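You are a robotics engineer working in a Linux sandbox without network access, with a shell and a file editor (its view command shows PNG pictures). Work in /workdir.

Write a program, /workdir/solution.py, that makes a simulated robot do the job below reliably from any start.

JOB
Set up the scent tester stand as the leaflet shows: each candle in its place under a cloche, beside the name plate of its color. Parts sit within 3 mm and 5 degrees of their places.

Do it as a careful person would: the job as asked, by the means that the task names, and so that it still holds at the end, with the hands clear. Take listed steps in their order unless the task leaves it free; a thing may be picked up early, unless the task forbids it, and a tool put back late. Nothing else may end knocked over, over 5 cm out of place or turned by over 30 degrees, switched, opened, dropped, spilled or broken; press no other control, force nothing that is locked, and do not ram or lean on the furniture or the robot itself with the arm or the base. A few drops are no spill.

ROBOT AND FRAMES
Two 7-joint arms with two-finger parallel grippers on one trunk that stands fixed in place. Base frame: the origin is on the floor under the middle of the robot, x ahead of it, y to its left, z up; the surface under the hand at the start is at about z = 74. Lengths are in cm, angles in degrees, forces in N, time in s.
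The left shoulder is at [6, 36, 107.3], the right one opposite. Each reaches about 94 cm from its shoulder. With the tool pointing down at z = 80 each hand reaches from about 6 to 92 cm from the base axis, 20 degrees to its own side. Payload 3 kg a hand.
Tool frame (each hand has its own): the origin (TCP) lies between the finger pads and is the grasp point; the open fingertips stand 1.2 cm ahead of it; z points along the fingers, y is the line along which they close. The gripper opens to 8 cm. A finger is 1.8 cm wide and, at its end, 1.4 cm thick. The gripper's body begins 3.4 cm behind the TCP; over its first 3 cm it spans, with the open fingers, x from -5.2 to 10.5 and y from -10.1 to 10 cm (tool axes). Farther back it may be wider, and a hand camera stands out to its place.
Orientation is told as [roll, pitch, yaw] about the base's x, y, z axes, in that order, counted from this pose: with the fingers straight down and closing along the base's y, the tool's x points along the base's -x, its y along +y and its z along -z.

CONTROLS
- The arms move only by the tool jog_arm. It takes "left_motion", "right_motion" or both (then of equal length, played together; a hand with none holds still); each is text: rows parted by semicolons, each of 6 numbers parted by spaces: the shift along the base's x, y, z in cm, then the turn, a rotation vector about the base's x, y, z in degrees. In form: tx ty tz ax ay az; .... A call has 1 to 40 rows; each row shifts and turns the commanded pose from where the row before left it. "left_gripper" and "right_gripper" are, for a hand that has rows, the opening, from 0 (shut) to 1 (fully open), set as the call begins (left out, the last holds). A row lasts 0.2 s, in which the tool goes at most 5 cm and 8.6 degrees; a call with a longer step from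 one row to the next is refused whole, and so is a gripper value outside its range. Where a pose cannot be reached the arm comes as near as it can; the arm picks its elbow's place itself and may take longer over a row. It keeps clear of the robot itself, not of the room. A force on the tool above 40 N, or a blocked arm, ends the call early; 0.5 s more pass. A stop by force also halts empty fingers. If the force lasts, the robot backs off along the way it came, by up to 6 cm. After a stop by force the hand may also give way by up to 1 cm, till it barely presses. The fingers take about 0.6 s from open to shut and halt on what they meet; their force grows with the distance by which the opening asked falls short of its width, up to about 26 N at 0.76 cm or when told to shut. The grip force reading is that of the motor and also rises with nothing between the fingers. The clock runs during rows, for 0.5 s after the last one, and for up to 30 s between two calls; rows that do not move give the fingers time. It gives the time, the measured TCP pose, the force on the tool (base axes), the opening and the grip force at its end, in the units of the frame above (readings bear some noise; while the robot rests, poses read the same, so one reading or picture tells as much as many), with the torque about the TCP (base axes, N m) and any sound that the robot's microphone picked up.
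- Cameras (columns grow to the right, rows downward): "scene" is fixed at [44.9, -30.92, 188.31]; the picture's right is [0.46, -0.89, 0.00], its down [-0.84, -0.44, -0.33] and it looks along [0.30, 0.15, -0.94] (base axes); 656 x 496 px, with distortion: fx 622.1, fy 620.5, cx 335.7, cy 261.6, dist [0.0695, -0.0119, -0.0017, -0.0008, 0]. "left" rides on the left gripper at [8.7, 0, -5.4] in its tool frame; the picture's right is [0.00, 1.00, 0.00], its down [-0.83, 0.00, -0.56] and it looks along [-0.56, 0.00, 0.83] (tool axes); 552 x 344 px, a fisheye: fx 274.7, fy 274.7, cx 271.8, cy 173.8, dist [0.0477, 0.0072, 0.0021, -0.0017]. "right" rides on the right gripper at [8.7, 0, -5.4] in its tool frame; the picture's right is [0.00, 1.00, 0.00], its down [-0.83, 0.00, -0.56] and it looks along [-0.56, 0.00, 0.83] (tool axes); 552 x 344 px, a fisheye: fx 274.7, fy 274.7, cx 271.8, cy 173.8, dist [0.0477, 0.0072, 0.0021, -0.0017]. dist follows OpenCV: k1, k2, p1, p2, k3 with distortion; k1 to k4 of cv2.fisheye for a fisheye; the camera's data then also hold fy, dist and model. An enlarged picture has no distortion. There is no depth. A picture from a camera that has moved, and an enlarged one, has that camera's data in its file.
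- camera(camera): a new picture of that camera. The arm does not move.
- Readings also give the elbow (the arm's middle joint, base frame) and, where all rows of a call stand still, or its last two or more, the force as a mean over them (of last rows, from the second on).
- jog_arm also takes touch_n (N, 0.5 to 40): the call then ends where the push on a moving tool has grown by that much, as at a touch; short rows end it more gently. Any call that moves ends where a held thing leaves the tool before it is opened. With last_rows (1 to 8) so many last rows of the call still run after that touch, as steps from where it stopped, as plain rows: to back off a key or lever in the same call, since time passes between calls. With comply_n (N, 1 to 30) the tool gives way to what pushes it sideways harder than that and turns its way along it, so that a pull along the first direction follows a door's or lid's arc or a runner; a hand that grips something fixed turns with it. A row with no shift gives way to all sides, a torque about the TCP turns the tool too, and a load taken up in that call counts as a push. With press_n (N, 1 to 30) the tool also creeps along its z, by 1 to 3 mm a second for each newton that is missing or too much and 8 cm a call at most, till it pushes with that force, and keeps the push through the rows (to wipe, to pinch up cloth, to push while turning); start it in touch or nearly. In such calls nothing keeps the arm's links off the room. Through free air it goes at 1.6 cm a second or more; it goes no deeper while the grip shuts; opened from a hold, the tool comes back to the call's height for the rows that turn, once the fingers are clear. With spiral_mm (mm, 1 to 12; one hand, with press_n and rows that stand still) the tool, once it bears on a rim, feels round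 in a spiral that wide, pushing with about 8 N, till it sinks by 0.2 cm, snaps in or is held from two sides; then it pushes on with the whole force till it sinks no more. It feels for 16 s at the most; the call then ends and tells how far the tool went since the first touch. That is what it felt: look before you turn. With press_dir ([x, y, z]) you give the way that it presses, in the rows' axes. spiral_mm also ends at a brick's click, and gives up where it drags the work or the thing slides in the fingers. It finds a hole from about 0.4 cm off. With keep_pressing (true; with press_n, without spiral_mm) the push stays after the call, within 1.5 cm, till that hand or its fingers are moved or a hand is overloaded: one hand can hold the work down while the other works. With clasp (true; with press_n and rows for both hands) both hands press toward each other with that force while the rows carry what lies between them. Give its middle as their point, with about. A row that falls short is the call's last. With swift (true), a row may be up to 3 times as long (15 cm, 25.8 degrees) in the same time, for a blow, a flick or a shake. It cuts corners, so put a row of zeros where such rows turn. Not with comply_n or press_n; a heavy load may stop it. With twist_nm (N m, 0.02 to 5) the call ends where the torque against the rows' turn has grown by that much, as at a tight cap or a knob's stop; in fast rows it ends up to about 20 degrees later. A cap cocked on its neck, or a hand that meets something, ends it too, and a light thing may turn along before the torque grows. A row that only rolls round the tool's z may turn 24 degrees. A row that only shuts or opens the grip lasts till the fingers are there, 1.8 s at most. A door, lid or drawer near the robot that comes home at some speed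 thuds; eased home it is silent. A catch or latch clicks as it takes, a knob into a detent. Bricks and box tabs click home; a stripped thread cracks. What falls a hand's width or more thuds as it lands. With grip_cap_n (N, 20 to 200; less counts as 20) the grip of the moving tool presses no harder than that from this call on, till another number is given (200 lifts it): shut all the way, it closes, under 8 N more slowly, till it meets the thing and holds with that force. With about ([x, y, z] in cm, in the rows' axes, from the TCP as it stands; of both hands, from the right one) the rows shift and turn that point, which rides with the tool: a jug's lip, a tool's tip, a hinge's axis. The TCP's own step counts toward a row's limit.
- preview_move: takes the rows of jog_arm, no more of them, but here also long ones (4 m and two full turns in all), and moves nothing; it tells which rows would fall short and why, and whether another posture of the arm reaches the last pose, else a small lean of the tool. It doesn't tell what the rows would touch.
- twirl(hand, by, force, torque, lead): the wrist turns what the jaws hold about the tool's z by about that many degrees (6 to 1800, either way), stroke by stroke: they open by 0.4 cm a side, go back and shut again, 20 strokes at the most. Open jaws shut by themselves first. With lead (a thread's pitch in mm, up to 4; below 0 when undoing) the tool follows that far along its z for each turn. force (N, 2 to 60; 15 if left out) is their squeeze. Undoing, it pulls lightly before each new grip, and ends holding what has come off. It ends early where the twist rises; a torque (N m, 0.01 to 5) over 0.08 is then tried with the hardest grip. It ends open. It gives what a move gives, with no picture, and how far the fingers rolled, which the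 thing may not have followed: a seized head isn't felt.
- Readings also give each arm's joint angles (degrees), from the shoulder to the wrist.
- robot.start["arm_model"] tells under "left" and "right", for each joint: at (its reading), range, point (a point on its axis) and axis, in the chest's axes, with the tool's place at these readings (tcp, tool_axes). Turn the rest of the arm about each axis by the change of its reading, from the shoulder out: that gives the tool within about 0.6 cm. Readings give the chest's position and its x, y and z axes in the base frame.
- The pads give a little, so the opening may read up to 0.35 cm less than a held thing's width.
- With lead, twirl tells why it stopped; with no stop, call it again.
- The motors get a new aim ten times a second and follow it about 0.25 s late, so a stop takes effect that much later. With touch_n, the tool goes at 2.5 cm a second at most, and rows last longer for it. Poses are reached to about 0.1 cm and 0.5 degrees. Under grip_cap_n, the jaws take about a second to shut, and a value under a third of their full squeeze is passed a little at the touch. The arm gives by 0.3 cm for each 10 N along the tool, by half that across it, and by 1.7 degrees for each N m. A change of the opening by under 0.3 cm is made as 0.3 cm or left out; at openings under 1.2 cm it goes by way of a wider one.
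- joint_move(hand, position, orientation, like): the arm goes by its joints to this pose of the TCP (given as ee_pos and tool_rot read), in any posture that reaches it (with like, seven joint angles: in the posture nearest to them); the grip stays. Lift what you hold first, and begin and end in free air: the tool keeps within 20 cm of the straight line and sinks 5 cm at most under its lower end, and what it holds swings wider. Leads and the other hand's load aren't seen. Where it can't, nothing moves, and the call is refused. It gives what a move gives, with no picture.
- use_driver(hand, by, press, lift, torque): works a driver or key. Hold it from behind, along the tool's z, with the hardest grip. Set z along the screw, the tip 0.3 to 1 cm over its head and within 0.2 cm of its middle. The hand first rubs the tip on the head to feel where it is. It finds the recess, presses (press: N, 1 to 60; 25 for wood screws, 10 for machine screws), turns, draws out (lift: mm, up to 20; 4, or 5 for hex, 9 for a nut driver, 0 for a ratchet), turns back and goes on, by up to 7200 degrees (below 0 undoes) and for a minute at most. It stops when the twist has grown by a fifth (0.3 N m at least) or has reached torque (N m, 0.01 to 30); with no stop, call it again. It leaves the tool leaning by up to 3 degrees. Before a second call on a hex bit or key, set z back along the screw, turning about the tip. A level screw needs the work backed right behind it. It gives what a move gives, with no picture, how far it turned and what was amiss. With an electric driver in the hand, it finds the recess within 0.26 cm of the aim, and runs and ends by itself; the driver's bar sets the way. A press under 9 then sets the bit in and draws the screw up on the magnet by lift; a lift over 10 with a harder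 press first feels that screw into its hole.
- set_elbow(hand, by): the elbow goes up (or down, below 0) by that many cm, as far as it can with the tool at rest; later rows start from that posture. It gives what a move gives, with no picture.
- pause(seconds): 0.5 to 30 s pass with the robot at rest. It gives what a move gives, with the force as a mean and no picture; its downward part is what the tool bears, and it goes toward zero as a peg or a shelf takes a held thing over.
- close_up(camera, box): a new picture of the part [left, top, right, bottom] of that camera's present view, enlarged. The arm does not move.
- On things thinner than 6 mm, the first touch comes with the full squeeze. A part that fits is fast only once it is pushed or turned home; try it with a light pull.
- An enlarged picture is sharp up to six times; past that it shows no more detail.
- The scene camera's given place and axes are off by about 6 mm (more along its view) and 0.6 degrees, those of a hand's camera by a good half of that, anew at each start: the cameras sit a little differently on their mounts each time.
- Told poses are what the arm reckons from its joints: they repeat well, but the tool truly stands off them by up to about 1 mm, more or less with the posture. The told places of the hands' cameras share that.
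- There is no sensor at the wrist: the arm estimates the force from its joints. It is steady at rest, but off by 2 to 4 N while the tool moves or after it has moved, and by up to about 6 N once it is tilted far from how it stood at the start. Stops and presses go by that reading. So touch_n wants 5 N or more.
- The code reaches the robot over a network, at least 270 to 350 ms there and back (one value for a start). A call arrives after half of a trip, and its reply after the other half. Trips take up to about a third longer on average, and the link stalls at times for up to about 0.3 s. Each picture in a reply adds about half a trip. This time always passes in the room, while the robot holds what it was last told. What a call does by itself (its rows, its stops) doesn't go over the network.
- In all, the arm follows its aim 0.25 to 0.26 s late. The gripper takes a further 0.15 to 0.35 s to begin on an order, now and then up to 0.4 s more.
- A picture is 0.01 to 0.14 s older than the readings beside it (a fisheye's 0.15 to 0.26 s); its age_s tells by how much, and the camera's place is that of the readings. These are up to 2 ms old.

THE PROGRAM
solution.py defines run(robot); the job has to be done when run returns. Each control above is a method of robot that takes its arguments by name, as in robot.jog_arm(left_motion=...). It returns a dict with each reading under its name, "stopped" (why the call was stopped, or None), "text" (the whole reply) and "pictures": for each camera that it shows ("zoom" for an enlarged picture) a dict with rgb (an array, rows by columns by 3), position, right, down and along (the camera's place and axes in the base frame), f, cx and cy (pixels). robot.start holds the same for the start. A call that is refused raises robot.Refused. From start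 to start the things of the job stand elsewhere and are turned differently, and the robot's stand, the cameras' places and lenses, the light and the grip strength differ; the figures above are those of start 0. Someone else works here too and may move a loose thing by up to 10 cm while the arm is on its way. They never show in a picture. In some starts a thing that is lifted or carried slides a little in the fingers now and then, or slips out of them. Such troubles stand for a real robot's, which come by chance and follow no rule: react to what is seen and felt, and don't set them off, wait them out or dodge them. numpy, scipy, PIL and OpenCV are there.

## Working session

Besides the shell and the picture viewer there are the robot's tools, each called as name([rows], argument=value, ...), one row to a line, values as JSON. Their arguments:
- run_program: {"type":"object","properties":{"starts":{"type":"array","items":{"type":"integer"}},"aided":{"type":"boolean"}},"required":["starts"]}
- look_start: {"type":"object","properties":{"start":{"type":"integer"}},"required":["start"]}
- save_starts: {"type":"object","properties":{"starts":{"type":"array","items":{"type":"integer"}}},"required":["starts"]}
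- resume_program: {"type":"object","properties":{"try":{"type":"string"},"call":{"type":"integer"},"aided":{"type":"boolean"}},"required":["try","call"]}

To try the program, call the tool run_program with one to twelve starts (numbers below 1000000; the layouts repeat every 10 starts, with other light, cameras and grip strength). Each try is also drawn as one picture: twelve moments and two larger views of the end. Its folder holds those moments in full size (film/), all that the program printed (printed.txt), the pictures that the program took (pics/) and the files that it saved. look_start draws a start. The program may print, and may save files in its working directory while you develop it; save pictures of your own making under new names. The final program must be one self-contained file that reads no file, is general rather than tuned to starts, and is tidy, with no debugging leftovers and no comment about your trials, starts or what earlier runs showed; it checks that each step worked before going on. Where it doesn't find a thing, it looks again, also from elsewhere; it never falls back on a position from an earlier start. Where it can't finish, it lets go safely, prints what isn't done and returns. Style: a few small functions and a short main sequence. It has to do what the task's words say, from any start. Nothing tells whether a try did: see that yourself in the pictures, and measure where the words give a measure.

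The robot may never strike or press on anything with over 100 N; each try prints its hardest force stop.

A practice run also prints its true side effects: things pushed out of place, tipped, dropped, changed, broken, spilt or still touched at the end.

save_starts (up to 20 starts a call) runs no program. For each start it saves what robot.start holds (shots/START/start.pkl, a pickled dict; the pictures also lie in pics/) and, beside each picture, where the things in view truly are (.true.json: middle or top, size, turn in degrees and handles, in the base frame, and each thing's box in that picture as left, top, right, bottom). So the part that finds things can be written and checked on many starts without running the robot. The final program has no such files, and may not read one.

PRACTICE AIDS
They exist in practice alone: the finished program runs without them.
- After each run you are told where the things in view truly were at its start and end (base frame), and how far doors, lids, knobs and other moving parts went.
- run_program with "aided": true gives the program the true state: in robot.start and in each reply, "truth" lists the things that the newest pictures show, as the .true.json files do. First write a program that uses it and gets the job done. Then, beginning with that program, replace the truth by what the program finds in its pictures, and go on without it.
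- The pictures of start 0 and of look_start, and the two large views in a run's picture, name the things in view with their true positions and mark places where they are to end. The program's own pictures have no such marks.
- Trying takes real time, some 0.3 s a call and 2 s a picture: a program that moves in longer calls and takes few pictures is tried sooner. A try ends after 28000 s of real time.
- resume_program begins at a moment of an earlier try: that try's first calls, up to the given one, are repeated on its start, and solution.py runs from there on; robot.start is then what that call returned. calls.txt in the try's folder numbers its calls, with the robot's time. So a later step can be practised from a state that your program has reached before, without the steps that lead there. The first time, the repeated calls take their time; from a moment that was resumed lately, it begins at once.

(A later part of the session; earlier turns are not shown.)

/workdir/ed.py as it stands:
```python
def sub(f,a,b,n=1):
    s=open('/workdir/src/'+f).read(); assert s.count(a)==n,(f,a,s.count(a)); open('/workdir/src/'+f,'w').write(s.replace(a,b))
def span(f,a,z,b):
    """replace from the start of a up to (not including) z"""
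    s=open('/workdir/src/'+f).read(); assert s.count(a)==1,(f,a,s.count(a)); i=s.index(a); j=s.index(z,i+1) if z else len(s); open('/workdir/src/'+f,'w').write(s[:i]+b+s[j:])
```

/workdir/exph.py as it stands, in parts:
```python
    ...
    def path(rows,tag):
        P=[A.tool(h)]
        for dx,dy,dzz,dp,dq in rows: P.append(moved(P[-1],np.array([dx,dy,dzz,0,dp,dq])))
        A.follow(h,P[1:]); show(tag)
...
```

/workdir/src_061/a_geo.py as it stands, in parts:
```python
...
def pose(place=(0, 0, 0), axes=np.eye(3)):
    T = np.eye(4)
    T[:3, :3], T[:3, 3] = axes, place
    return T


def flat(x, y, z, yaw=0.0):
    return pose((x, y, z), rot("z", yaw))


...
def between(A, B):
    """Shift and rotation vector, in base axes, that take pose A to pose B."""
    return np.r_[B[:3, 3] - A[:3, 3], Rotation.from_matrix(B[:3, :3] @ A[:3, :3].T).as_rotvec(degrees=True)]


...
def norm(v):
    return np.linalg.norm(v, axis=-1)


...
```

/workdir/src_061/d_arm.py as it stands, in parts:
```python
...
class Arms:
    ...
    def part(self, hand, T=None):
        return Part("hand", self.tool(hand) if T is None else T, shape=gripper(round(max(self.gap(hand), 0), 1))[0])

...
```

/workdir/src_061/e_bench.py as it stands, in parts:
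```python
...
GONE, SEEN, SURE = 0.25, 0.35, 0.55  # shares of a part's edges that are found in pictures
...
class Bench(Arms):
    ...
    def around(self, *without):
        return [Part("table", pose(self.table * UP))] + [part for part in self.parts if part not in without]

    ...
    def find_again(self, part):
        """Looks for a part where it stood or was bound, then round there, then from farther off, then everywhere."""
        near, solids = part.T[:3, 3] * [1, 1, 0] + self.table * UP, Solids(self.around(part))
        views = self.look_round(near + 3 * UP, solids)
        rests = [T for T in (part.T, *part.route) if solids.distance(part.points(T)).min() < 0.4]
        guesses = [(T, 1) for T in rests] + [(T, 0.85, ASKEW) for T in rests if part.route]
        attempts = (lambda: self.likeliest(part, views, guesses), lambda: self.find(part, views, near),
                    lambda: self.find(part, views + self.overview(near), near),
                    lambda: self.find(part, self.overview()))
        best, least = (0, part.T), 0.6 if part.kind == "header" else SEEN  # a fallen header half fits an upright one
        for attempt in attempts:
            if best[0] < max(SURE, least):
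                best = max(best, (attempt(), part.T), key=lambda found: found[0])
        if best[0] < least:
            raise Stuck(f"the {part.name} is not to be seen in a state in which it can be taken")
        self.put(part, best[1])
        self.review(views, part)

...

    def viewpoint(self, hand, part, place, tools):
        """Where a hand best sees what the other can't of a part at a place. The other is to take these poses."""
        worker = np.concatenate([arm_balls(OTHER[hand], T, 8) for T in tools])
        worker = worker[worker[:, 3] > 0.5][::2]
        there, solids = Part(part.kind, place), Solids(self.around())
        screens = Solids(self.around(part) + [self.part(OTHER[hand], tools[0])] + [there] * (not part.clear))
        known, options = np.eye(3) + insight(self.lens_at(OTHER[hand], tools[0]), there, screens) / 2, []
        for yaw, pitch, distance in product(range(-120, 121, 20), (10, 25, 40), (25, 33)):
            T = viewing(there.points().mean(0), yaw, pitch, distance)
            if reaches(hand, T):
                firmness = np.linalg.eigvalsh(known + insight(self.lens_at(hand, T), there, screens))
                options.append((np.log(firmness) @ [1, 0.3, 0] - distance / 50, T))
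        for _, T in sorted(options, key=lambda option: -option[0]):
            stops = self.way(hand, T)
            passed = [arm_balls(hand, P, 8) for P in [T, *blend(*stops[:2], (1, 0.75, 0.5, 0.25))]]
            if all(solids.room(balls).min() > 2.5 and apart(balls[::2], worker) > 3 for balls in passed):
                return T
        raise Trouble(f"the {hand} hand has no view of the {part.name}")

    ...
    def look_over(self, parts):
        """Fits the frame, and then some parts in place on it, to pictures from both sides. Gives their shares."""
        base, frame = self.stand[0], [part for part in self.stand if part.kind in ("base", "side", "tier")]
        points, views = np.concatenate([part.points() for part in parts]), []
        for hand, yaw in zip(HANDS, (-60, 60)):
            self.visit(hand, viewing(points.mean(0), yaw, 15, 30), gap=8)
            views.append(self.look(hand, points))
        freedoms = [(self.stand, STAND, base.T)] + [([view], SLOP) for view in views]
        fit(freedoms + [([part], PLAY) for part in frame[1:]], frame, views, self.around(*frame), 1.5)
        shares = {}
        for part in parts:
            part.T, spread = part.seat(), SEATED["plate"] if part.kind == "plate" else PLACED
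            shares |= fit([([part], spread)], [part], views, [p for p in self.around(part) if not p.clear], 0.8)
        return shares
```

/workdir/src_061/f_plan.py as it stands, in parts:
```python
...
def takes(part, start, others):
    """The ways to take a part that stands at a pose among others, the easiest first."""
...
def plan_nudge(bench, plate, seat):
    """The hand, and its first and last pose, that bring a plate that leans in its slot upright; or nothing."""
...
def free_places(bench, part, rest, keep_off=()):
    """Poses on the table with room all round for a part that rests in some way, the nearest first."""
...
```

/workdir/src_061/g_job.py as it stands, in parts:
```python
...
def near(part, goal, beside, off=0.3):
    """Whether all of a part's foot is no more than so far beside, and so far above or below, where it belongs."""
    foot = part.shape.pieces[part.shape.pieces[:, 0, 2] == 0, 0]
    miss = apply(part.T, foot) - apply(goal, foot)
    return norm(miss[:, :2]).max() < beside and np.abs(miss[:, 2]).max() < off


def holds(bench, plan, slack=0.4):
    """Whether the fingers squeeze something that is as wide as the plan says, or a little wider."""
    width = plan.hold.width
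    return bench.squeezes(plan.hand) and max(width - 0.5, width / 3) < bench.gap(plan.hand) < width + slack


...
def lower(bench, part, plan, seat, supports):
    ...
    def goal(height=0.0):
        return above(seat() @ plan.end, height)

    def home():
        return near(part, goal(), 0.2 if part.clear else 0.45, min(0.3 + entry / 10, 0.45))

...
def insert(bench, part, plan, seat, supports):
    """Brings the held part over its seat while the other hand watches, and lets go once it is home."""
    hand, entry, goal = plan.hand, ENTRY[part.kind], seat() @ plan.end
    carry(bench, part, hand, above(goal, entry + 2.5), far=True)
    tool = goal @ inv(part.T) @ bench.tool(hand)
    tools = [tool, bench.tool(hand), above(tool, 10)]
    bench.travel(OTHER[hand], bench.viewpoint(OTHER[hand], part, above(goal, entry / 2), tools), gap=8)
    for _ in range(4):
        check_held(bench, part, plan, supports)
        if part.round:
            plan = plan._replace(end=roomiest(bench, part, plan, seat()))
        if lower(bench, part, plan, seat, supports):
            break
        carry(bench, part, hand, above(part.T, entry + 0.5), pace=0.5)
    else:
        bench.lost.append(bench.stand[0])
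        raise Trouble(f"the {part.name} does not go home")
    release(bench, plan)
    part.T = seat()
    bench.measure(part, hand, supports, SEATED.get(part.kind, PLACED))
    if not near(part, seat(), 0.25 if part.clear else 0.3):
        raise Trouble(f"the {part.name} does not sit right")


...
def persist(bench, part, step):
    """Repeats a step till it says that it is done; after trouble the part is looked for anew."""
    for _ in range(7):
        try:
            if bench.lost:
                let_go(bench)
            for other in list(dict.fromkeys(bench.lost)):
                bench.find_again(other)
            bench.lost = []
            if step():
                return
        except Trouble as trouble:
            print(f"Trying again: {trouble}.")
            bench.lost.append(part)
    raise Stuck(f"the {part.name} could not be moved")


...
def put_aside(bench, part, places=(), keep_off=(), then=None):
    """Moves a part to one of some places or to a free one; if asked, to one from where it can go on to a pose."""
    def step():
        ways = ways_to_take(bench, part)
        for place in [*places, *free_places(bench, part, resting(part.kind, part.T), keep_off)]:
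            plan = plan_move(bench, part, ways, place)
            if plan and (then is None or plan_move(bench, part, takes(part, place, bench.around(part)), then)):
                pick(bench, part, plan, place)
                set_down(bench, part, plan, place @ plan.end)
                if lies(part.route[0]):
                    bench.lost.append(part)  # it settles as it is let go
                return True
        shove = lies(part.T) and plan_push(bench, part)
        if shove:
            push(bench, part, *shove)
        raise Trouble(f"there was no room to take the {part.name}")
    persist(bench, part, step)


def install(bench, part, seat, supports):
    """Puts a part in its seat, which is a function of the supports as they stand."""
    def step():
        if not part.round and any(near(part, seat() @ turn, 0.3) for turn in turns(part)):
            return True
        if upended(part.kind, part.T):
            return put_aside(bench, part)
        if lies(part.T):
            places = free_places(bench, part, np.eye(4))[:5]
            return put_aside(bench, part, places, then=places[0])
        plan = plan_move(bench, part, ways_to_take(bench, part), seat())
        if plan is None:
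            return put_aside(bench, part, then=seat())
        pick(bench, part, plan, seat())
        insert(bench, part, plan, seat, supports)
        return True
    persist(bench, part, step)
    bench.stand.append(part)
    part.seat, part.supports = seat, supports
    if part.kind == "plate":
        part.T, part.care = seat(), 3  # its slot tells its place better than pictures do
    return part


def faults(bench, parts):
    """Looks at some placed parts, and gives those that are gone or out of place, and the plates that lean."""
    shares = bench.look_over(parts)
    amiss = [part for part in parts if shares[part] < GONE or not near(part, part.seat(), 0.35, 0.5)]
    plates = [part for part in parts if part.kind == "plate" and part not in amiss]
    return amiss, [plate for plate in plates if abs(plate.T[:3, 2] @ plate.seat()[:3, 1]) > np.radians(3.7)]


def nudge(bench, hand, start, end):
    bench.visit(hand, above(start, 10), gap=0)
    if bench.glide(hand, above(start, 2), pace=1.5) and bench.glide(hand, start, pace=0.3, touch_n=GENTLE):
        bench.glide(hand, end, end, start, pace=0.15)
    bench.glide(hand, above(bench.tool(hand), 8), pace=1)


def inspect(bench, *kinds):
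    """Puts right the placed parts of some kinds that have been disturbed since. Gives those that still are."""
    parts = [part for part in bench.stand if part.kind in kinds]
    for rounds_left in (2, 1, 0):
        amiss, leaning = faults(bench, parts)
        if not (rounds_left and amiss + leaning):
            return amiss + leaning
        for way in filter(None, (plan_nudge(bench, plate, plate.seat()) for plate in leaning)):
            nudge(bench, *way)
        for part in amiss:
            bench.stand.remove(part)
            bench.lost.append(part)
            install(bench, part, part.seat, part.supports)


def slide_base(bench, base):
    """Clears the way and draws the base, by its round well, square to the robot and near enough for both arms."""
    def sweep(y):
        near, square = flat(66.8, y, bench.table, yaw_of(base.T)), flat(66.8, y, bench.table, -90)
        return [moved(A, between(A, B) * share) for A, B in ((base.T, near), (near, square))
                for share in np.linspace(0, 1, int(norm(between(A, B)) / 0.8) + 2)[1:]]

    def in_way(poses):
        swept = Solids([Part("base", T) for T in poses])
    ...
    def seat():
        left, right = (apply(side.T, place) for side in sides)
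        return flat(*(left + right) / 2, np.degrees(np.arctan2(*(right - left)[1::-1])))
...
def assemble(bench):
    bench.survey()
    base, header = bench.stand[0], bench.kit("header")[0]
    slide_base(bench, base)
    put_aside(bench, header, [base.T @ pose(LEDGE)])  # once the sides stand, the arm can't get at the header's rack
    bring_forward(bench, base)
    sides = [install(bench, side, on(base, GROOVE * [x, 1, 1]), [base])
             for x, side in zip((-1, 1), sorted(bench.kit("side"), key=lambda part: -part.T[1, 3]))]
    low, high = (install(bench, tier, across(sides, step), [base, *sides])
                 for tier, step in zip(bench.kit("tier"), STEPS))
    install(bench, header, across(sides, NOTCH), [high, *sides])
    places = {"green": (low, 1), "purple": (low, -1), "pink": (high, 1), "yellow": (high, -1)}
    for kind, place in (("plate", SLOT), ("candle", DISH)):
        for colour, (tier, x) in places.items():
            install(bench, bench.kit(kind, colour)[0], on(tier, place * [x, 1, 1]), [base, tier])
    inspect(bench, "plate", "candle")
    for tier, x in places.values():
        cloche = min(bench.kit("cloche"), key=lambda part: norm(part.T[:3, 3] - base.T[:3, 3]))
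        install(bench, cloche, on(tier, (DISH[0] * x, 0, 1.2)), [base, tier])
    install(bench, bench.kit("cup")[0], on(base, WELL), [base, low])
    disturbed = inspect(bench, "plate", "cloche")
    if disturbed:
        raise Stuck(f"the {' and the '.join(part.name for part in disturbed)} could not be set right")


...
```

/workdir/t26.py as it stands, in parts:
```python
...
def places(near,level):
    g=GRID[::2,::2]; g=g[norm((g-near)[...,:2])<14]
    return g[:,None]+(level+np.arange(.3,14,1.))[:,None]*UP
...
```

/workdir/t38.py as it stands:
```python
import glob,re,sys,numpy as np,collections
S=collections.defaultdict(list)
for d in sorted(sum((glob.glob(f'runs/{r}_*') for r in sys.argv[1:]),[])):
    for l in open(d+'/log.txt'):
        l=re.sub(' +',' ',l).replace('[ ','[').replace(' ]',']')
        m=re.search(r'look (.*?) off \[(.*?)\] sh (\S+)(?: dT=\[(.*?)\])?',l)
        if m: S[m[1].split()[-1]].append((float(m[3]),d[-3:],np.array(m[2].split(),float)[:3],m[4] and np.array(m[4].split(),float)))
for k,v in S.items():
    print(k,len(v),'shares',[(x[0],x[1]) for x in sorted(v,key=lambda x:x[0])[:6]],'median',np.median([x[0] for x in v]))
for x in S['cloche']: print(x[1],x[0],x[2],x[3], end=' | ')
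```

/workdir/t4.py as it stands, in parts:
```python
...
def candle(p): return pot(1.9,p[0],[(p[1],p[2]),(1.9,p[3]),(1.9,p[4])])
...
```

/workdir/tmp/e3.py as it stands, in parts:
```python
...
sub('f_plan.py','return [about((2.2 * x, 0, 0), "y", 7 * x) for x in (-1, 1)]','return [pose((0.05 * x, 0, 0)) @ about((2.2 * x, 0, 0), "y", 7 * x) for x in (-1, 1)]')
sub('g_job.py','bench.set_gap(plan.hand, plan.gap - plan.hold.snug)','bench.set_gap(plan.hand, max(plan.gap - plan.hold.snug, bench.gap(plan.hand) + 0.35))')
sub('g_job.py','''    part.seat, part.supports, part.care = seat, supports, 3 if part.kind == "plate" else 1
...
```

```bash
cd /workdir && python lg.py 049 285 | tail -36; python lg.py 049 284 | tail -44
```

```text
=== step 16 install yellow candle call 362 t=985 cpu=189
   P1 ->71 -1 84 l c4.41 (0.0,3.8,-0.25,0.0,0.7,0.0) t0 71 9 76 0 -25 -75 t1 71 -1 86 0 -25 -31
! the fingers missed the yellow candle.
  #382 F yellow candle 75 18 74 0 0 -90 dT=[ 0.02 -0.04 -0.11] dyaw=0.0 tilt=0
   P1 ->71 -1 84 l c4.33 (0.0,3.8,-0.25,0.0,0.7,0.0) t0 74 18 76 0 -25 15 t1 71 -1 86 0 -25 -31
=== step 17 inspect ('plate', 'candle') call 405 t=1136 cpu=223
=== step 18 install cloche call 413 t=1157 cpu=223
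   P1 ->64 -17 80 r c2.22 (0.0,1.54,0.0,0.0,4.9,0.0) t0 73 -28 80 0 -10 75 t1 64 -17 86 0 -10 14
=== step 19 install cloche call 435 t=1209 cpu=226
   P1 ->64 -1 80 r c1.53 (0.0,1.54,0.0,0.0,4.9,0.0) t0 64 -29 80 0 0 29 t1 64 -1 86 0 0 29
   #444 STOP row 1 (right hand): the held thing left the tool; the commanded pose is now the [63.94, -28.86, 84.27] [0.3, -1.2, -2.7]
! the right hand was stopped on its way.
  #486 F cloche 80 -26 78 -118 1 108 dT=[-0.04 -0.04 -0.01] dyaw=0.0 tilt=118
   push ('right',([72,-25,75,0.,-30.,77]),([77,-27,75]))
! there was no room to take the cloche.
  #505 F base 67 -9 74 0 -0 -91 dT=[-0.05 0.02 -0.11] dyaw=-0.3 tilt=0
  #542 F cloche 97 24 77 -120 -1 -55
   push []
! there was no room to take the cloche.
  #570 F cloche 95 26 78 -117 -0 -157
   push []
! there was no room to take the cloche.
  #598 F cloche 95 26 78 -119 -1 -150
   push []
! there was no room to take the cloche.
  #629 F cloche 95 26 78 -118 -0 -152
   push []
! there was no room to take the cloche.
  #657 F cloche 95 26 78 -119 0 -152
   push []
! there was no room to take the cloche.
  #688 F cloche 97 26 78 -111 0 -164
   push []
! there was no room to take the cloche.
The stand is not finished, as the cloche could not be moved. Still to be placed: cup, cloche, cloche, cloche.
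END worst [(26.79, 'cloche', 0), (24.42, 'cloche', 0), (18.04, 'cloche', 118)] 15 tilt 118
   P1 ->69 -26 74 r c2.39 (90.0,0.9,0.0,0.3,7.0,0.7) t0 76 -56 83 0 -18 0 t1 69 -26 83 0 -18 -1
=== step 5 install tier call 140 t=425 cpu=160
   P1 ->64 -14 78 l c1.28 (0.0,5.8,0.0,0.0,0.25,0.0) t0 76 22 75 0 0 4 t1 64 -14 80 0 0 -91
=== step 6 install tier call 164 t=486 cpu=162
   P1 ->71 -14 83 l c1.68 (0.0,5.8,0.0,0.0,0.25,0.0) t0 71 33 75 0 -10 -3 t1 71 -14 85 0 -10 -91
=== step 7 install header call 188 t=546 cpu=164
   P1 ->76 -14 89 r c1.61 (180.0,0.6,0.0,0.0,1.0,1.0) t0 57 -14 78 0 0 89 t1 76 -14 92 0 0 89
=== step 8 install green plate call 211 t=602 cpu=166
   P1 ->64 -17 79 l c5.17 (90.0,4.4,0.0,0.0,1.8,2.62) t0 84 5 78 0 -18 0 t1 64 -17 82 0 -18 -1
=== step 9 install purple plate call 235 t=661 cpu=167
   P1 ->64 -11 79 l c3.83 (0.0,0.3,0.0,0.0,1.8,2.62) t0 79 6 77 0 0 -90 t1 64 -11 82 0 0 -91
   #258 STOP row 2 (left hand): it sank and bears again, or is held from two sides; the comm [64.02, -11.46, 81.85] [1.1, -0.9, 2.9]
! the purple plate does not go home.
  #324 F base 67 -14 74 0 -0 -91 dT=[ 0.05 0.07 -0.16] dyaw=0.1 tilt=0
  #333 F purple plate 79 5 75 -89 0 -88 dT=[-0.03 0.02 0.02] dyaw=-0.4 tilt=90
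   P59 ->59 20 74 l c3.15 (180.0,4.0,0.0,0.0,0.08,0.0) t0 81 5 77 -1 18 91 t1 59 18 75 0 18 0
   push ('left',([82,9,76,-0.,-15.,1]),([82,4,76]))
! there was no room to take the purple plate.
  #353 F purple plate 79 4 76 -90 1 -97 dT=[-0.02 -0.08 0.01] dyaw=0.3 tilt=90
   P19 ->72 20 74 l c7.08 (0.0,4.0,-2.0,0.0,0.08,2.0) t0 81 6 77 0 -29 -97 t1 74 22 75 0 -30 -90
   push []
! there was no room to take the purple plate.
  #366 F purple plate 79 4 76 -90 1 -97 dT=[-0.03 -0.06 0.04] dyaw=0.2 tilt=90
   P19 ->72 20 74 l c7.05 (0.0,4.0,-2.0,0.0,0.08,2.0) t0 81 6 77 0 -29 -97 t1 74 22 75 0 -30 -90
   push []
! there was no room to take the purple plate.
  #379 F purple plate 79 4 76 -90 1 -97 dT=[-0.02 -0.08 0.04] dyaw=0.2 tilt=90
   P19 ->72 20 74 l c7.07 (0.0,4.0,-2.0,0.0,0.08,2.0) t0 81 6 77 0 -29 -97 t1 74 22 75 0 -30 -90
   push []
! there was no room to take the purple plate.
  #392 F purple plate 79 4 76 -90 1 -97 dT=[-0.02 -0.08 0.04] dyaw=0.3 tilt=90
   P19 ->72 20 74 l c7.05 (0.0,4.0,-2.0,0.0,0.08,2.0) t0 81 6 77 0 -29 -97 t1 74 22 75 0 -30 -90
   push []
! there was no room to take the purple plate.
  #405 F purple plate 79 4 76 -90 1 -97 dT=[-0.04 -0.08 0.03] dyaw=0.2 tilt=90
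   P19 ->72 20 74 l c7.07 (0.0,4.0,-2.0,0.0,0.08,2.0) t0 81 6 77 0 -29 -97 t1 74 22 75 0 -30 -90
   push []
! there was no room to take the purple plate.
  #418 F purple plate 79 4 76 -90 1 -97 dT=[-0.02 -0.08 0.01] dyaw=0.3 tilt=90
   P19 ->72 20 74 l c7.09 (0.0,4.0,-2.0,0.0,0.08,2.0) t0 81 6 77 0 -29 -97 t1 74 22 75 0 -30 -90
   push []
! there was no room to take the purple plate.
The stand is not finished, as the purple plate could not be moved. Still to be placed: green candle, purple candle, pink candle, yellow candle, purple
END worst [(34.95, 'green tester', 0), (33.41, 'pink name', 0), (30.34, 'pink tester', 0)] 15 tilt 90
```

```bash
cd /workdir && cat t39.py | head -30; grep -h "look cloche" runs/04[49]_*/log.txt | sed -E 's/.*off \[ *([-0-9.]+) +([-0-9.]+) +([-0-9.]+).*\] sh ([0-9.]+)(.*dT=\[([^]]*)\])?.*/\1 \2 \3 sh \4 dT \6/' | awk '{d=sqrt($1*$1+$2*$2); printf "%.2f %s\n", d, $0}' | sort -r | head -14; grep -h "END" runs/04[49]_*/log.txt | cut -c1-110
```

```text
from fv import *
import re
rows=[]
for d in sorted(sum((glob.glob(f'runs/{r}_*') for r in sys.argv[1:]),[])):
    r=d[5:]; prev=None; F=dev(r)['fits']
    for l in open(d+'/log.txt'):
        l=re.sub(' +',' ',l).replace('[ ','[').replace(' ]',']')
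        m=re.search(r'f(\d+) measure cloche at \[(.*?)\] moved \[(.*?)\] sh \S+ \S+ \S+ gap (\S+)(?: dT=\[(.*?)\])?',l)
        if not m: continue
        f=F[int(m[1])]; C,tier=f['after'][0],f['after'][2]; e=apply(inv(tier),C[:3,3]); e[0]-=8.3*np.sign(e[0]); e[2]-=1.2
        dT=np.array(m[5].split(),float) if m[5] else None
        true=apply(C,[0,0,3.25])-dT if dT is not None and norm(dT)<1 else None
        if float(m[4])>2 and prev:
            mv=(true-prev[1]) if true is not None and prev[1] is not None else None
            rows.append((r[-3:],prev[0],e,mv,np.degrees(np.arccos(prev[2][2,2]))))
        prev=(e,true,C)
a=np.array([[norm(x[1][:2]),norm(x[2][:2])] for x in rows]); print(len(rows),'est before/after pct50,90,max',np.percentile(a,[50,90,100],axis=0).round(2).T)
print('mean before',np.mean([x[1] for x in rows],0),'after',np.mean([x[2] for x in rows],0))
mv=np.array([norm(x[3][:2]) for x in rows if x[3] is not None]); print('true move',np.percentile(mv,[50,90,100]).round(2),len(mv))
for x in rows:
    if norm(x[2][:2])>.17 or (x[3] is not None and norm(x[3][:2])>.13): print(x[0],x[1].round(2),x[2].round(2),x[3] if x[3] is None else x[3].round(2),round(x[4],1))
0.24 -0.21 -0.12 -0.02 sh 0.74 dT  0.06 -0.01 -0.01
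0.21 0.01 -0.21 0.36 sh 0.36 dT  6.36 -0.3   5.1 
0.20 -0.2 0.03 0.01 sh 0.68 dT  0.03 -0.13  0.01
0.17 0.15 0.09 0.04 sh 0.70 dT -0.04 -0.02  0.07
0.17 -0.14 0.1 -0.04 sh 0.69 dT -0.04 -0.1  -0.08
0.16 0.15 0.06 0.05 sh 0.73 dT  0.02 -0.07  0.08
0.16 0.1 0.13 -0.01 sh 0.73 dT -6.66  0.04 -4.84
0.15 0.1 0.11 0.03 sh 0.68 dT 0.01 0.   0.02
0.14 -0.12 0.08 -0.05 sh 0.78 dT  0.02  0.04 -0.04
0.14 -0.02 0.14 0.03 sh 0.69 dT  0.01 -0.1  -0.  
0.13 -0.06 0.11 -0.04 sh 0.74 dT -0.01 -0.07  0.01
0.12 0.12 0.02 -0.01 sh 0.73 dT  0.05  0.   -0.04
0.12 0. 0.12 0.01 sh 0.72 dT -0.03 -0.03  0.05
0.11 0.07 0.08 0.07 sh 0.66 dT 0.02 0.05 0.04
END worst [(0.16, 'tier', 0), (0.16, 'cloche', 0), (0.14, 'green tester', 0)] 15 tilt 0
END worst [(0.21, 'cloche', 0), (0.2, 'green tester', 0), (0.14, 'tier', 0)] 15 tilt 0
END worst [(0.14, 'purple tester', 0), (0.14, 'cloche', 0), (0.13, 'yellow tester', 0)] 15 tilt 0
END worst [(0.22, 'cloche', 0), (0.13, 'green tester', 0), (0.12, 'stepped', 0)] 15 tilt 0
END worst [(35.05, 'green tester', 0), (33.34, 'green name', 66), (30.43, 'pink tester', 0)] 15 tilt 66
END worst [(0.2, 'yellow name', 0), (0.2, 'header', 0), (0.15, 'cloche', 0)] 15 tilt 0
END worst [(0.22, 'pink tester', 0), (0.18, 'tier', 0), (0.17, 'cloche', 0)] 15 tilt 0
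END worst [(0.18, 'header', 0), (0.17, 'cloche', 0), (0.16, 'purple tester', 0)] 15 tilt 0
END worst [(0.22, 'cloche', 0), (0.15, 'green tester', 0), (0.14, 'pink tester', 0)] 15 tilt 0
END worst [(92.6, 'cloche', 118), (0.21, 'purple tester', 0), (0.21, 'purple name', 0)] 15 tilt 118
END worst [(0.31, 'green name', 7), (0.21, 'green tester', 0), (0.14, 'tier', 0)] 15 tilt 7
END worst [(36.35, 'green tester', 0), (29.56, 'pink tester', 0), (22.4, 'purple tester', 0)] 15 tilt 56
END worst [(0.22, 'purple name', 0), (0.19, 'yellow name', 0), (0.18, 'cloche', 0)] 13 tilt 0
END worst [(0.11, 'cloche', 0), (0.1, 'stepped', 0), (0.1, 'stepped', 0)] 13 tilt 0
END worst [(34.95, 'green tester', 0), (33.41, 'pink name', 0), (30.34, 'pink tester', 0)] 15 tilt 90
END worst [(26.79, 'cloche', 0), (24.42, 'cloche', 0), (18.04, 'cloche', 118)] 15 tilt 118
END worst [(55.75, 'tier', 0), (49.16, 'pink tester', 0), (40.24, 'tier', 0)] 15 tilt 114
END worst [(0.36, 'cloche', 0), (0.2, 'header', 0), (0.14, 'cloche', 0)] 13 tilt 0
END worst [(2.4, 'cloche', 0), (0.23, 'cloche', 0), (0.22, 'cloche', 0)] 13 tilt 0
END worst [(0.21, 'cloche', 0), (0.16, 'cloche', 0), (0.12, 'stepped', 0)] 13 tilt 0
END worst [(0.19, 'cloche', 0), (0.14, 'cloche', 0), (0.13, 'tier', 0)] 13 tilt 0
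END worst [(0.21, 'cloche', 0), (0.16, 'yellow name', 0), (0.16, 'cloche', 0)] 13 tilt 0
END worst [(0.15, 'cloche', 0), (0.12, 'stepped', 0), (0.11, 'header', 0)] 13 tilt 0
END worst [(0.17, 'cloche', 0), (0.16, 'cloche', 0), (0.15, 'cloche', 0)] 13 tilt 0
```

```bash
cd /workdir && ls runs/049_start287 runs/049_start287/film | head -40; ls runs/049_start287/pics | tail -5; grep -n "cloche" runs/049_start287/log.txt | grep -E "measure|look|=== " | cut -c1-220 | sed -n 1,40p
```

```text
runs/049_start287:
calls.txt
dev.pkl
film
film.png
log.txt
pics
printed.txt
solution.py

runs/049_start287/film:
00_0s.png
01_46s.png
02_80s.png
03_163s.png
04_231s.png
05_339s.png
06_433s.png
07_600s.png
08_761s.png
09_1056s.png
10_1235s.png
11_1369s.png
555_right.png
556_zoom.json
556_zoom.png
558_scene.json
558_scene.png
425:=== step 17 install cloche call 379 t=1038 cpu=195
434:  #386 f155 measure cloche at [ 59.91 -38.59  78.16  -0.48  -0.89  -0.37] moved [-0.13 -0.06  0.27 -0.39 -0.79  0.03] sh 0.78 gap 1.48 dT=[-0.14  0.03  0.1 ] dyaw=0.0 tilt=0
439:  #390 f156 measure cloche at [ 64.33 -27.31  84.44   1.5    0.8   14.94] moved [ 0.04  0.06 -0.22  1.15  1.44 -0.09] sh 0.78 0.69 0.80 gap 1.48 dT=[-0.   -0.08 -0.11] dyaw=0.0 tilt=1
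441:  #393 f157 measure cloche at [ 64.39 -27.42  82.7   -0.75   0.02   9.06] moved [ 0.02 -0.09 -0.02 -1.08  0.15  0.03] sh 0.78 0.69 0.81 gap 1.48 dT=[-0.02 -0.08 -0.05] dyaw=0.0 tilt=1
444:  #397 f158 measure cloche at [ 64.47 -27.36  79.66  -0.51  -0.08   9.02] moved [ 0.    0.04  0.09 -0.46 -0.07  0.05] sh 0.73 0.75 0.77 gap 1.48 dT=[ 0.06 -0.03 -0.09] dyaw=0.0 tilt=0
446:  #401 f159 measure cloche at [ 64.44 -27.37  79.69   0.28   0.09 -90.61] moved [ 0.07 -0.01  0.01  0.03  0.02 -0.51] sh 0.70 0.67 0.68 gap 2.37 dT=[ 0.03 -0.07  0.04] dyaw=0.0 tilt=0
448:=== step 18 install cloche call 401 t=1091 cpu=199
457:  #409 f162 measure cloche at [ 81.61 -38.04  78.01  -0.72   0.65  -0.7 ] moved [-0.16 -0.12  0.08 -0.81  0.56  0.01] sh 0.73 gap 1.46 dT=[-0.06 -0.   -0.04] dyaw=0.0 tilt=1
462:  #414 f163 measure cloche at [ 64.47 -10.77  84.61   0.15  -0.31  29.83] moved [ 0.03  0.04 -0.05  0.12  0.12  0.02] sh 0.74 0.59 0.77 gap 1.46 dT=[ 0.06 -0.09 -0.04] dyaw=0.0 tilt=1
464:  #417 f164 measure cloche at [ 64.46 -10.76  82.62   0.31  -0.07  23.82] moved [ 0.   -0.01 -0.02  0.32  0.41 -0.1 ] sh 0.76 0.63 0.76 gap 1.46 dT=[ 0.07 -0.08 -0.03] dyaw=0.0 tilt=1
467:  #421 f165 measure cloche at [ 64.44 -10.77  79.43  -0.6   -0.94  23.81] moved [-0.06 -0.05 -0.22 -0.45 -0.5  -0.02] sh 0.80 0.76 0.74 gap 1.46 dT=[-0.02 -0.06 -0.32] dyaw=0.0 tilt=1
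469:  #425 f166 measure cloche at [ 64.48 -10.77  79.68   0.35  -0.01 -90.17] moved [ 0.07  0.05  0.    0.    0.04 -0.11] sh 0.67 0.70 0.68 gap 2.34 dT=[ 0.06 -0.07  0.03] dyaw=0.0 tilt=0
471:=== step 19 install cloche call 425 t=1155 cpu=203
480:  #433 f169 measure cloche at [ 71.25 -46.05  77.94   1.24   0.7  -15.53] moved [-0.17  0.05  0.07  1.38  0.34  0.06] sh 0.73 gap 1.48 dT=[11.37  2.47  3.99] dyaw=0.0 tilt=0
485:  #437 f170 measure cloche at [ 71.21 -27.51  89.42   0.57  -0.     0.16] moved [ 0.12 -0.01  0.05  0.23  0.1   0.  ] sh 0.78 0.26 0.76 gap 1.48 dT=[ 6.8  -0.25  9.77] dyaw=0.0 tilt=0
487:  #440 f171 measure cloche at [ 71.06 -27.51  87.47  -0.29  -0.64   5.81] moved [-0.04  0.02 -0.02 -0.04 -0.14  0.06] sh 0.78 0.56 0.74 gap 1.46 dT=[ 6.62 -0.2   7.82] dyaw=0.0 tilt=0
490:  #444 f172 measure cloche at [ 71.2  -27.47  84.55  -0.13  -0.51   6.28] moved [ 0.03 -0.02  0.08 -0.31 -0.3   0.06] sh 0.72 0.53 0.76 gap 1.46 dT=[ 6.77 -0.16  4.9 ] dyaw=0.0 tilt=0
492:  #448 f173 measure cloche at [ 71.21 -27.47  84.46   0.2    0.14 -89.74] moved [ 0.08 -0.03  0.01 -0.01  0.02  0.16] sh 0.67 0.52 0.72 gap 2.37 dT=[ 6.79 -0.18  4.81] dyaw=0.0 tilt=0
494:=== step 20 install cloche call 448 t=1215 cpu=207
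502:  #456 f175 measure cloche at [ 59.72 -48.71  78.     0.33   0.8  -15.81] moved [-0.12  0.02  0.17  0.53  0.68 -0.01] sh 0.74 gap 1.46 dT=[-0.04 -0.04 -0.05] dyaw=0.0 tilt=1
507:  #460 f176 measure cloche at [ 71.18 -10.84  89.54   0.91  -0.11   0.32] moved [ 0.08  0.07  0.02  0.68 -0.    0.03] sh 0.80 0.58 0.77 gap 1.46 dT=[ 0.07  0.01 -0.02] dyaw=0.0 tilt=1
509:  #463 f177 measure cloche at [ 71.13 -10.85  87.34   0.51   0.18   8.9 ] moved [-0.01 -0.02 -0.03  0.1   0.72 -0.1 ] sh 0.75 0.53 0.73 gap 1.46 dT=[ 0.04  0.03 -0.11] dyaw=0.0 tilt=1
512:  #467 f178 measure cloche at [ 71.1  -10.85  84.43  -0.4    0.02   8.87] moved [-0.02 -0.03 -0.05 -0.51 -0.05 -0.03] sh 0.76 0.52 0.73 gap 1.46 dT=[ 0.1  -0.03 -0.12] dyaw=0.0 tilt=1
514:  #471 f179 measure cloche at [ 71.14 -10.86  84.45   0.32   0.05 -90.36] moved [ 0.02 -0.02 -0.01 -0.01  0.   -0.45] sh 0.70 0.54 0.70 gap 2.34 dT=[ 0.02 -0.07  0.  ] dyaw=0.0 tilt=0
540:=== step 22 inspect ('plate', 'cloche') call 495 t=1336 cpu=215
550:  #506 f191 look cloche off [-0.02  0.08 -0.02  0.38  0.48 -0.06] sh 0.74 dT=[ 0.01  0.06 -0.01] dyaw=0.0 tilt=0
551:  #506 f192 look cloche off [-0.21 -0.12 -0.02  0.19 -0.23  0.  ] sh 0.74 dT=[ 0.06 -0.01 -0.01] dyaw=0.0 tilt=0
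552:  #506 f193 look cloche off [ 0.05  0.09  0.06 -0.09 -0.59 -0.07] sh 0.71 dT=[ 6.81 -0.04  4.84] dyaw=0.0 tilt=0
553:  #506 f194 look cloche off [ 0.01 -0.01  0.04 -0.02 -0.08 -0.04] sh 0.68 dT=[-0.01 -0.03  0.05] dyaw=0.0 tilt=0
```

```bash
cd /workdir && cat > /tmp/e1.py <<'EOF'
import sys; sys.path.insert(0,'/workdir')
from ed import *
span('g_job.py','def faults(bench, parts):','def nudge(', '''def faults(bench, parts):
    """Looks at some placed parts, and gives those that are gone or out of place, and the plates that lean."""
    shares = bench.look_over(parts)
    amiss = [part for part in parts if shares[part] < SURE or not seated(part, part.seat(), 0.35, 0.5)]
    plates = [part for part in parts if part.kind == "plate" and part not in amiss]
    return amiss, [plate for plate in plates if abs(plate.T[:3, 2] @ plate.seat()[:3, 1]) > np.radians(3.7)]


''')
EOF
cat ed.py; grep -n "GONE\|SURE" src/*.py | cut -c1-170; python t38.py 044 049 | tail -12
```

```text
def sub(f,a,b,n=1):
    s=open('/workdir/src/'+f).read(); assert s.count(a)==n,(f,a,s.count(a)); open('/workdir/src/'+f,'w').write(s.replace(a,b))
def span(f,a,z,b):
    """replace from the start of a up to (not including) z"""
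    s=open('/workdir/src/'+f).read(); assert s.count(a)==1,(f,a,s.count(a)); i=s.index(a); j=s.index(z,i+1) if z else len(s); open('/workdir/src/'+f,'w').write(s[:i]+b+s[j:])
src/e_bench.py:25:GONE, SEEN, SURE = 0.25, 0.35, 0.55  # shares of a part's edges that are found in pictures
src/e_bench.py:215:            if best[0] < max(SURE, least):
src/e_bench.py:232:                if plain and self.refit(part, plain) < GONE:
src/e_bench.py:310:        if supports and max(shares[support] for support in supports) < GONE:
src/g_job.py:302:    amiss = [part for part in parts if shares[part] < GONE or not near(part, part.seat(), 0.35, 0.5)]
plate 76 shares [(0.72, '290'), (0.72, '290'), (0.72, '293'), (0.73, '288'), (0.73, '290'), (0.74, '288')] median 0.78
candle 40 shares [(0.68, '290'), (0.69, '282'), (0.69, '288'), (0.7, '285'), (0.71, '291'), (0.72, '285')] median 0.75
cloche 36 shares [(0.36, '288'), (0.66, '290'), (0.67, '282'), (0.67, '290'), (0.67, '291'), (0.68, '287')] median 0.71
282 0.69 [ 0.02  0.05 -0.04] [0.08 0.04 0.01] | 282 0.78 [ 0.02 -0.1  -0.03] [0.01 0.03 0.01] | 282 0.71 [-0.03  0.1   0.05] [0.03 0.02 0.07] | 282 0.67 [-0.01  0.1   0.04] [ 0.08 -0.02  0.1 ] | 283 0.72 [0.   0.12 0.01] [-0.03 -0.03  0.05] | 283 0.74 [ 0.01 -0.01 -0.05] [-6.74  0.01 -4.78] | 283 0.7 [0.15 0.09 0.04] [-0.04 -0.02  0.07] | 283 0.7 [ 0.04 -0.02  0.01] [-0.02 -0.04  0.08] | 287 0.74 [-0.02  0.08 -0.02] [ 0.01  0.06 -0.01] | 287 0.74 [-0.21 -0.12 -0.02] [ 0.06 -0.01 -0.01] | 287 0.71 [0.05 0.09 0.06] [ 6.81 -0.04  4.84] | 287 0.68 [ 0.01 -0.01  0.04] [-0.01 -0.03  0.05] | 288 0.69 [-0.14  0.1  -0.04] [-0.04 -0.1  -0.08] | 288 0.69 [-0.02  0.14  0.03] [ 0.01 -0.1  -0.  ] | 288 0.36 [ 0.01 -0.21  0.36] [ 6.36 -0.3   5.1 ] | 288 0.68 [-0.2   0.03  0.01] [ 0.03 -0.13  0.01] | 289 0.73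 [-0.08  0.07 -0.03] [ 0.01 -0.06  0.03] | 289 0.74 [ 0.    0.06 -0.03] [-0.03 -0.08  0.05] | 289 0.68 [0.05 0.06 0.06] [ 6.75 -0.06  4.89] | 289 0.73 [0.15 0.06 0.05] [ 0.02 -0.07  0.08] | 290 0.71 [-0.02  0.1   0.03] [-6.66  0.19 -4.79] | 290 0.75 [ 0.05  0.05 -0.04] [ 0.05  0.05 -0.02] | 290 0.66 [0.07 0.08 0.07] [0.02 0.05 0.04] | 290 0.67 [-0.01  0.07  0.07] [-0.03  0.    0.07] | 291 0.73 [-0.06  0.05 -0.05] [ 0.05 -0.05 -0.06] | 291 0.78 [-0.12  0.08 -0.05] [ 0.02  0.04 -0.04] | 291 0.71 [-0.11 -0.02  0.01] [ 0.01 -0.   -0.02] | 291 0.67 [-0.04 -0.    0.02] [6.66 0.05 4.78] | 292 0.74 [-0.06  0.11 -0.04] [-0.01 -0.07  0.01] | 292 0.72 [ 0.04  0.04 -0.01] [0.01 0.   0.02] | 292 0.73 [-0.03 -0.01  0.  ] [-0.03 -0.07  0.05] | 292 0.71 [0.07 0.08 0.  ] [6.8  0.03 4.85] | 293 0.73 [ 0.12  0.02 -0.01] [ 0.05  0.   -0.04] | 293 0.73 [ 0.1   0.13 -0.01] [-6.66  0.04 -4.84] | 293 0.7 [-0.06  0.09  0.03] [ 0.03  0.05 -0.01] | 293 0.68 [0.1  0.11 0.03] [0.01 0.   0.02] | 
```

```bash
cd /workdir && cat > /tmp/e1.py <<'EOF'
import sys; sys.path.insert(0,'/workdir')
from ed import *
span('g_job.py','def faults(bench, parts):','def nudge(', '''def faults(bench, parts):
    """Looks at some placed parts, and gives those that are gone or out of place, and the plates that lean."""
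    shares = bench.look_over(parts)
    amiss = [part for part in parts if shares[part] < SURE or not seated(part, part.seat(), 0.35, 0.5)]
    plates = [part for part in parts if part.kind == "plate" and part not in amiss]
    return amiss, [plate for plate in plates if abs(plate.T[:3, 2] @ plate.seat()[:3, 1]) > np.radians(3.7)]


''')
span('g_job.py','def inspect(bench, *kinds):','def slide_base(', '''def reseat(bench, part):
    """Puts a part back in its seat. A cloche that has left it may have taken its candle along."""
    bench.stand.remove(part)
    bench.lost.append(part)
    persist(bench, part, lambda: True)
    if part.clear and norm(between(part.T, part.seat())[:3]) > 0.6:
        put_aside(bench, part)
        inspect(bench, [min(bench.placed("candle"), key=lambda candle: norm(between(candle.T, part.seat())[:3]))])
    install(bench, part, part.seat, part.supports)


def inspect(bench, parts):
    """Puts right those of some placed parts that have been disturbed since. Gives those that still are."""
    for rounds_left in (2, 1, 0):
        amiss, leaning = persist(bench, bench.stand[0], lambda: faults(bench, parts))
        if not (rounds_left and amiss + leaning):
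            return amiss + leaning
        for way in filter(None, (plan_nudge(bench, plate, plate.seat()) for plate in leaning)):
            nudge(bench, *way)
        for part in amiss:
            reseat(bench, part)


''')
sub('g_job.py','inspect(bench, "plate", "candle")','inspect(bench, bench.placed("plate", "candle"))')
sub('g_job.py','inspect(bench, "plate", "cloche")','inspect(bench, bench.placed("plate", "cloche"))')
sub('g_job.py','''            if step():
                return
''','''            if result := step():
                return result
''')
sub('g_job.py','"""Repeats a step till it says that it is done; after trouble the part is looked for anew."""','"""Repeats a step till it gives a result; after trouble the part is looked for anew."""')
sub('g_job.py','''def holds(bench, plan, slack=0.4):''','''def seated(part, seat, beside, off=0.3):
    """The same for a part at its seat. No rim centres a cloche, so more is asked of it."""
    return near(part, seat, 0.22 if part.clear else beside, off)


def holds(bench, plan, slack=0.4):''')
sub('g_job.py','return near(part, goal(), 0.2 if part.clear else 0.45, min(0.3 + entry / 10, 0.45))','return seated(part, goal(), 0.45, min(0.3 + entry / 10, 0.45))')
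sub('g_job.py','if not near(part, seat(), 0.25 if part.clear else 0.3):','if not seated(part, seat(), 0.3):')
sub('e_bench.py','''    def viewpoint(self''','''    def placed(self, *kinds):
        return [part for part in self.stand if part.kind in kinds]

    def viewpoint(self''')
sub('e_bench.py','''base, frame = self.stand[0], [part for part in self.stand if part.kind in ("base", "side", "tier")]''','''base, frame = self.stand[0], self.placed("base", "side", "tier")''')
sub('e_bench.py','''                best = max(best, (attempt(), part.T), key=lambda found: found[0])
''','''                share = attempt() * min(1, 75 / (60 + norm(part.T[:3, 3] - near)))  # it has hardly gone very far
                best = max(best, (share, part.T), key=lambda found: found[0])
''')
# D
sub('g_job.py','''    """Moves a part to one of some places or to a free one; if asked, to one from where it can go on to a pose."""
    def step():''','''    """Moves a part to one of some places or to a free one; if asked, to one from where it can go on to then(place)."""
    def step():''')
sub('g_job.py','takes(part, place, bench.around(part)), then)):','takes(part, place, bench.around(part)), then(place))):')
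sub('g_job.py','''            places = free_places(bench, part, np.eye(4))[:5]
            return put_aside(bench, part, places, then=places[0])
''','''            return put_aside(bench, part, free_places(bench, part, np.eye(4))[:5], then=upright_at)
''')
sub('g_job.py','return put_aside(bench, part, then=seat())','return put_aside(bench, part, then=lambda place: seat())')
sub('g_job.py','''    """Puts a part in its seat, which is a function of the supports as they stand."""
    def step():''','''    """Puts a part in its seat, which is a function of the supports as they stand."""
    def upright_at(place):
        return flat(*place[:2, 3], bench.table, -90)

    def step():''')
EOF
python /tmp/e1.py; cat t33.py | head -40
```

```text
from t30 import *
for s,c in [(272,'yellow'),(274,'pink'),(275,'pink'),(276,'green'),(278,'green'),(280,'purple'),(273,'yellow'),(277,'purple')]:
    b,p=case(s,c); t=time.time()
    for o in [o for o in b.parts if o.round and o not in b.stand and Solids([p]).distance(o.points()).min()<3]: b.parts.remove(o)
    r=plan_push(b,p); print(s,c,apply(p.T,[0,0,2]).round(1),r and (r[0],bearing(r[1]).round(1),r[2][:3,3].round(1)),round(time.time()-t,1))
```

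```bash
cd /workdir && cat t30.py | head -30; grep -n "FOUND purple plate" runs/049_start284/log.txt | head -3 | cut -c1-140; grep -n "FOUND cloche" runs/049_start285/log.txt | head -2 | cut -c1-140;  python lg.py 049 282 | grep -A8 "step 7"
```

```text
# offline planning on the skipped-plate cases of run 048
from st import *
import re,time
cases=[(270,'purple'),(270,'yellow'),(271,'pink'),(271,'yellow'),(272,'yellow'),(274,'green'),(274,'pink'),(275,'pink'),(276,'green'),(277,'purple'),(278,'green'),(278,'pink'),(278,'yellow'),(279,'green'),(280,'purple'),(273,'purple'),(273,'yellow'),(280,'yellow')]
def case(s,c):
    r=f'048_start{s}'; txt=open(rundir(r)+'/log.txt').read()
    m=re.search(rf'=== step (\d+) install {c} plate call (\d+)',txt); ck=dev(r)['ck']
    k=max(i for i,x in enumerate(ck) if x['n']<=int(m[2])); b=state(r,k)
    seg=txt[m.start():]; seg=seg[:seg.index('SKIP')]; i=seg.find('there was no room')
    f=[x for x in re.finditer(rf'FOUND {c} plate \[(.*?)\]',seg)]; f=[x for x in f if i<0 or x.start()<i][-1]
    v=[float(x) for x in f[1].split()]; p=b.kit('plate',c)[0]; p.T=pose(v[:3],rot('xyz',v[3:])); p.route=[p.T]
    for q in list(b.parts):
        if q.kind=='plate' and q is not p and q not in b.stand and COLOURS.index(q.colour)<COLOURS.index(c): b.parts.remove(q)
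    return b,p
if __name__=='__main__':
  for s,c in cases:
    b,p=case(s,c); t=time.time(); ways=takes(p,p.T,b.around(p))
    loose=[o for o in b.parts if o.round and o not in b.stand]; w2=takes(p,p.T,b.around(p,*loose))
    f=lambda w:w and (len(w),w[0].hand,round(w[0].cost,1),w[0].hold[:5],bearing(p.T@w[0].grip).round()[3:])
    near_=[(o.name[:2],round(Solids([p]).distance(o.points()).min(),1),len(takes(o,o.T,b.around(o)))) for o in loose if Solids([p]).distance(o.points()).min()<3]
    print(s,c,posture('plate',p.T),p.T[:3,3].round(),'|',f(ways),'|',len(w2),near_,'push',not w2 and bool(lies(p.T) and (lambda:( [b.parts.remove(o) for o in loose], plan_push(b,p))[1])()))
351:  #333 FOUND purple plate [ 79.28   4.96  75.49 -89.     0.17 -88.42] [0.38, 0.38, 0.47, 0.42, 0.42, 0.53, 0.39, 0.34, 0.46, 0.56, 0.5, 
431:  #353 FOUND purple plate [ 79.09   3.85  75.5  -89.76   0.8  -96.7 ] [0.72, 0.34, 0.56, 0.72, 0.38, 0.58, 0.63] dT=[-0.02 -0.08  0.01] 
463:  #366 FOUND purple plate [ 79.08   3.87  75.53 -89.82   0.71 -96.76] [0.71, 0.29, 0.51, 0.71, 0.4, 0.55, 0.65] dT=[-0.03 -0.06  0.04] d
519:  #486 FOUND cloche [  79.69  -25.85   77.52 -118.08    0.77  107.67] [0.07, 0.26, 0.1, 0.22, 0.31, 0.49, 0.18, 0.34, 0.5, 0.39, 0.34, 0
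557:  #542 FOUND cloche [  97.19   23.79   77.34 -120.41   -0.72  -55.25] [0.36, 0.06, 0.34, 0.25, 0.09, 0.37, 0.36, 0.4, 0.24, 0.51, 0.24, 
=== step 7 install header call 190 t=565 cpu=158
   P1 ->59 26 74 l c1.17 (0.0,3.8,-0.25,0.0,0.7,0.0) t0 57 8 76 0 0 105 t1 59 26 76 0 0 -15
! there was no room to take the header.
  #232 F header 56 -9 76 0 0 -88 dT=[ 0.06 0.07 -0.07] dyaw=-0.4 tilt=0
   P3 ->74 -8 89 l c2.47 (180.0,0.6,0.0,0.0,1.0,1.0) t0 68 36 76 0 10 90 t1 74 -8 92 0 10 94
=== step 8 install green plate call 269 t=848 cpu=168
   P1 ->63 -11 79 l c6.46 (90.0,4.4,0.0,0.0,2.4,3.88) t0 85 10 78 0 -25 1 t1 63 -11 83 0 -26 4
=== step 9 install purple plate call 292 t=906 cpu=170
   P1 ->63 -6 79 l c6.40 (0.0,0.3,0.0,0.0,3.0,5.5) t0 79 11 79 0 0 -89 t1 63 -6 83 0 0 -86
```

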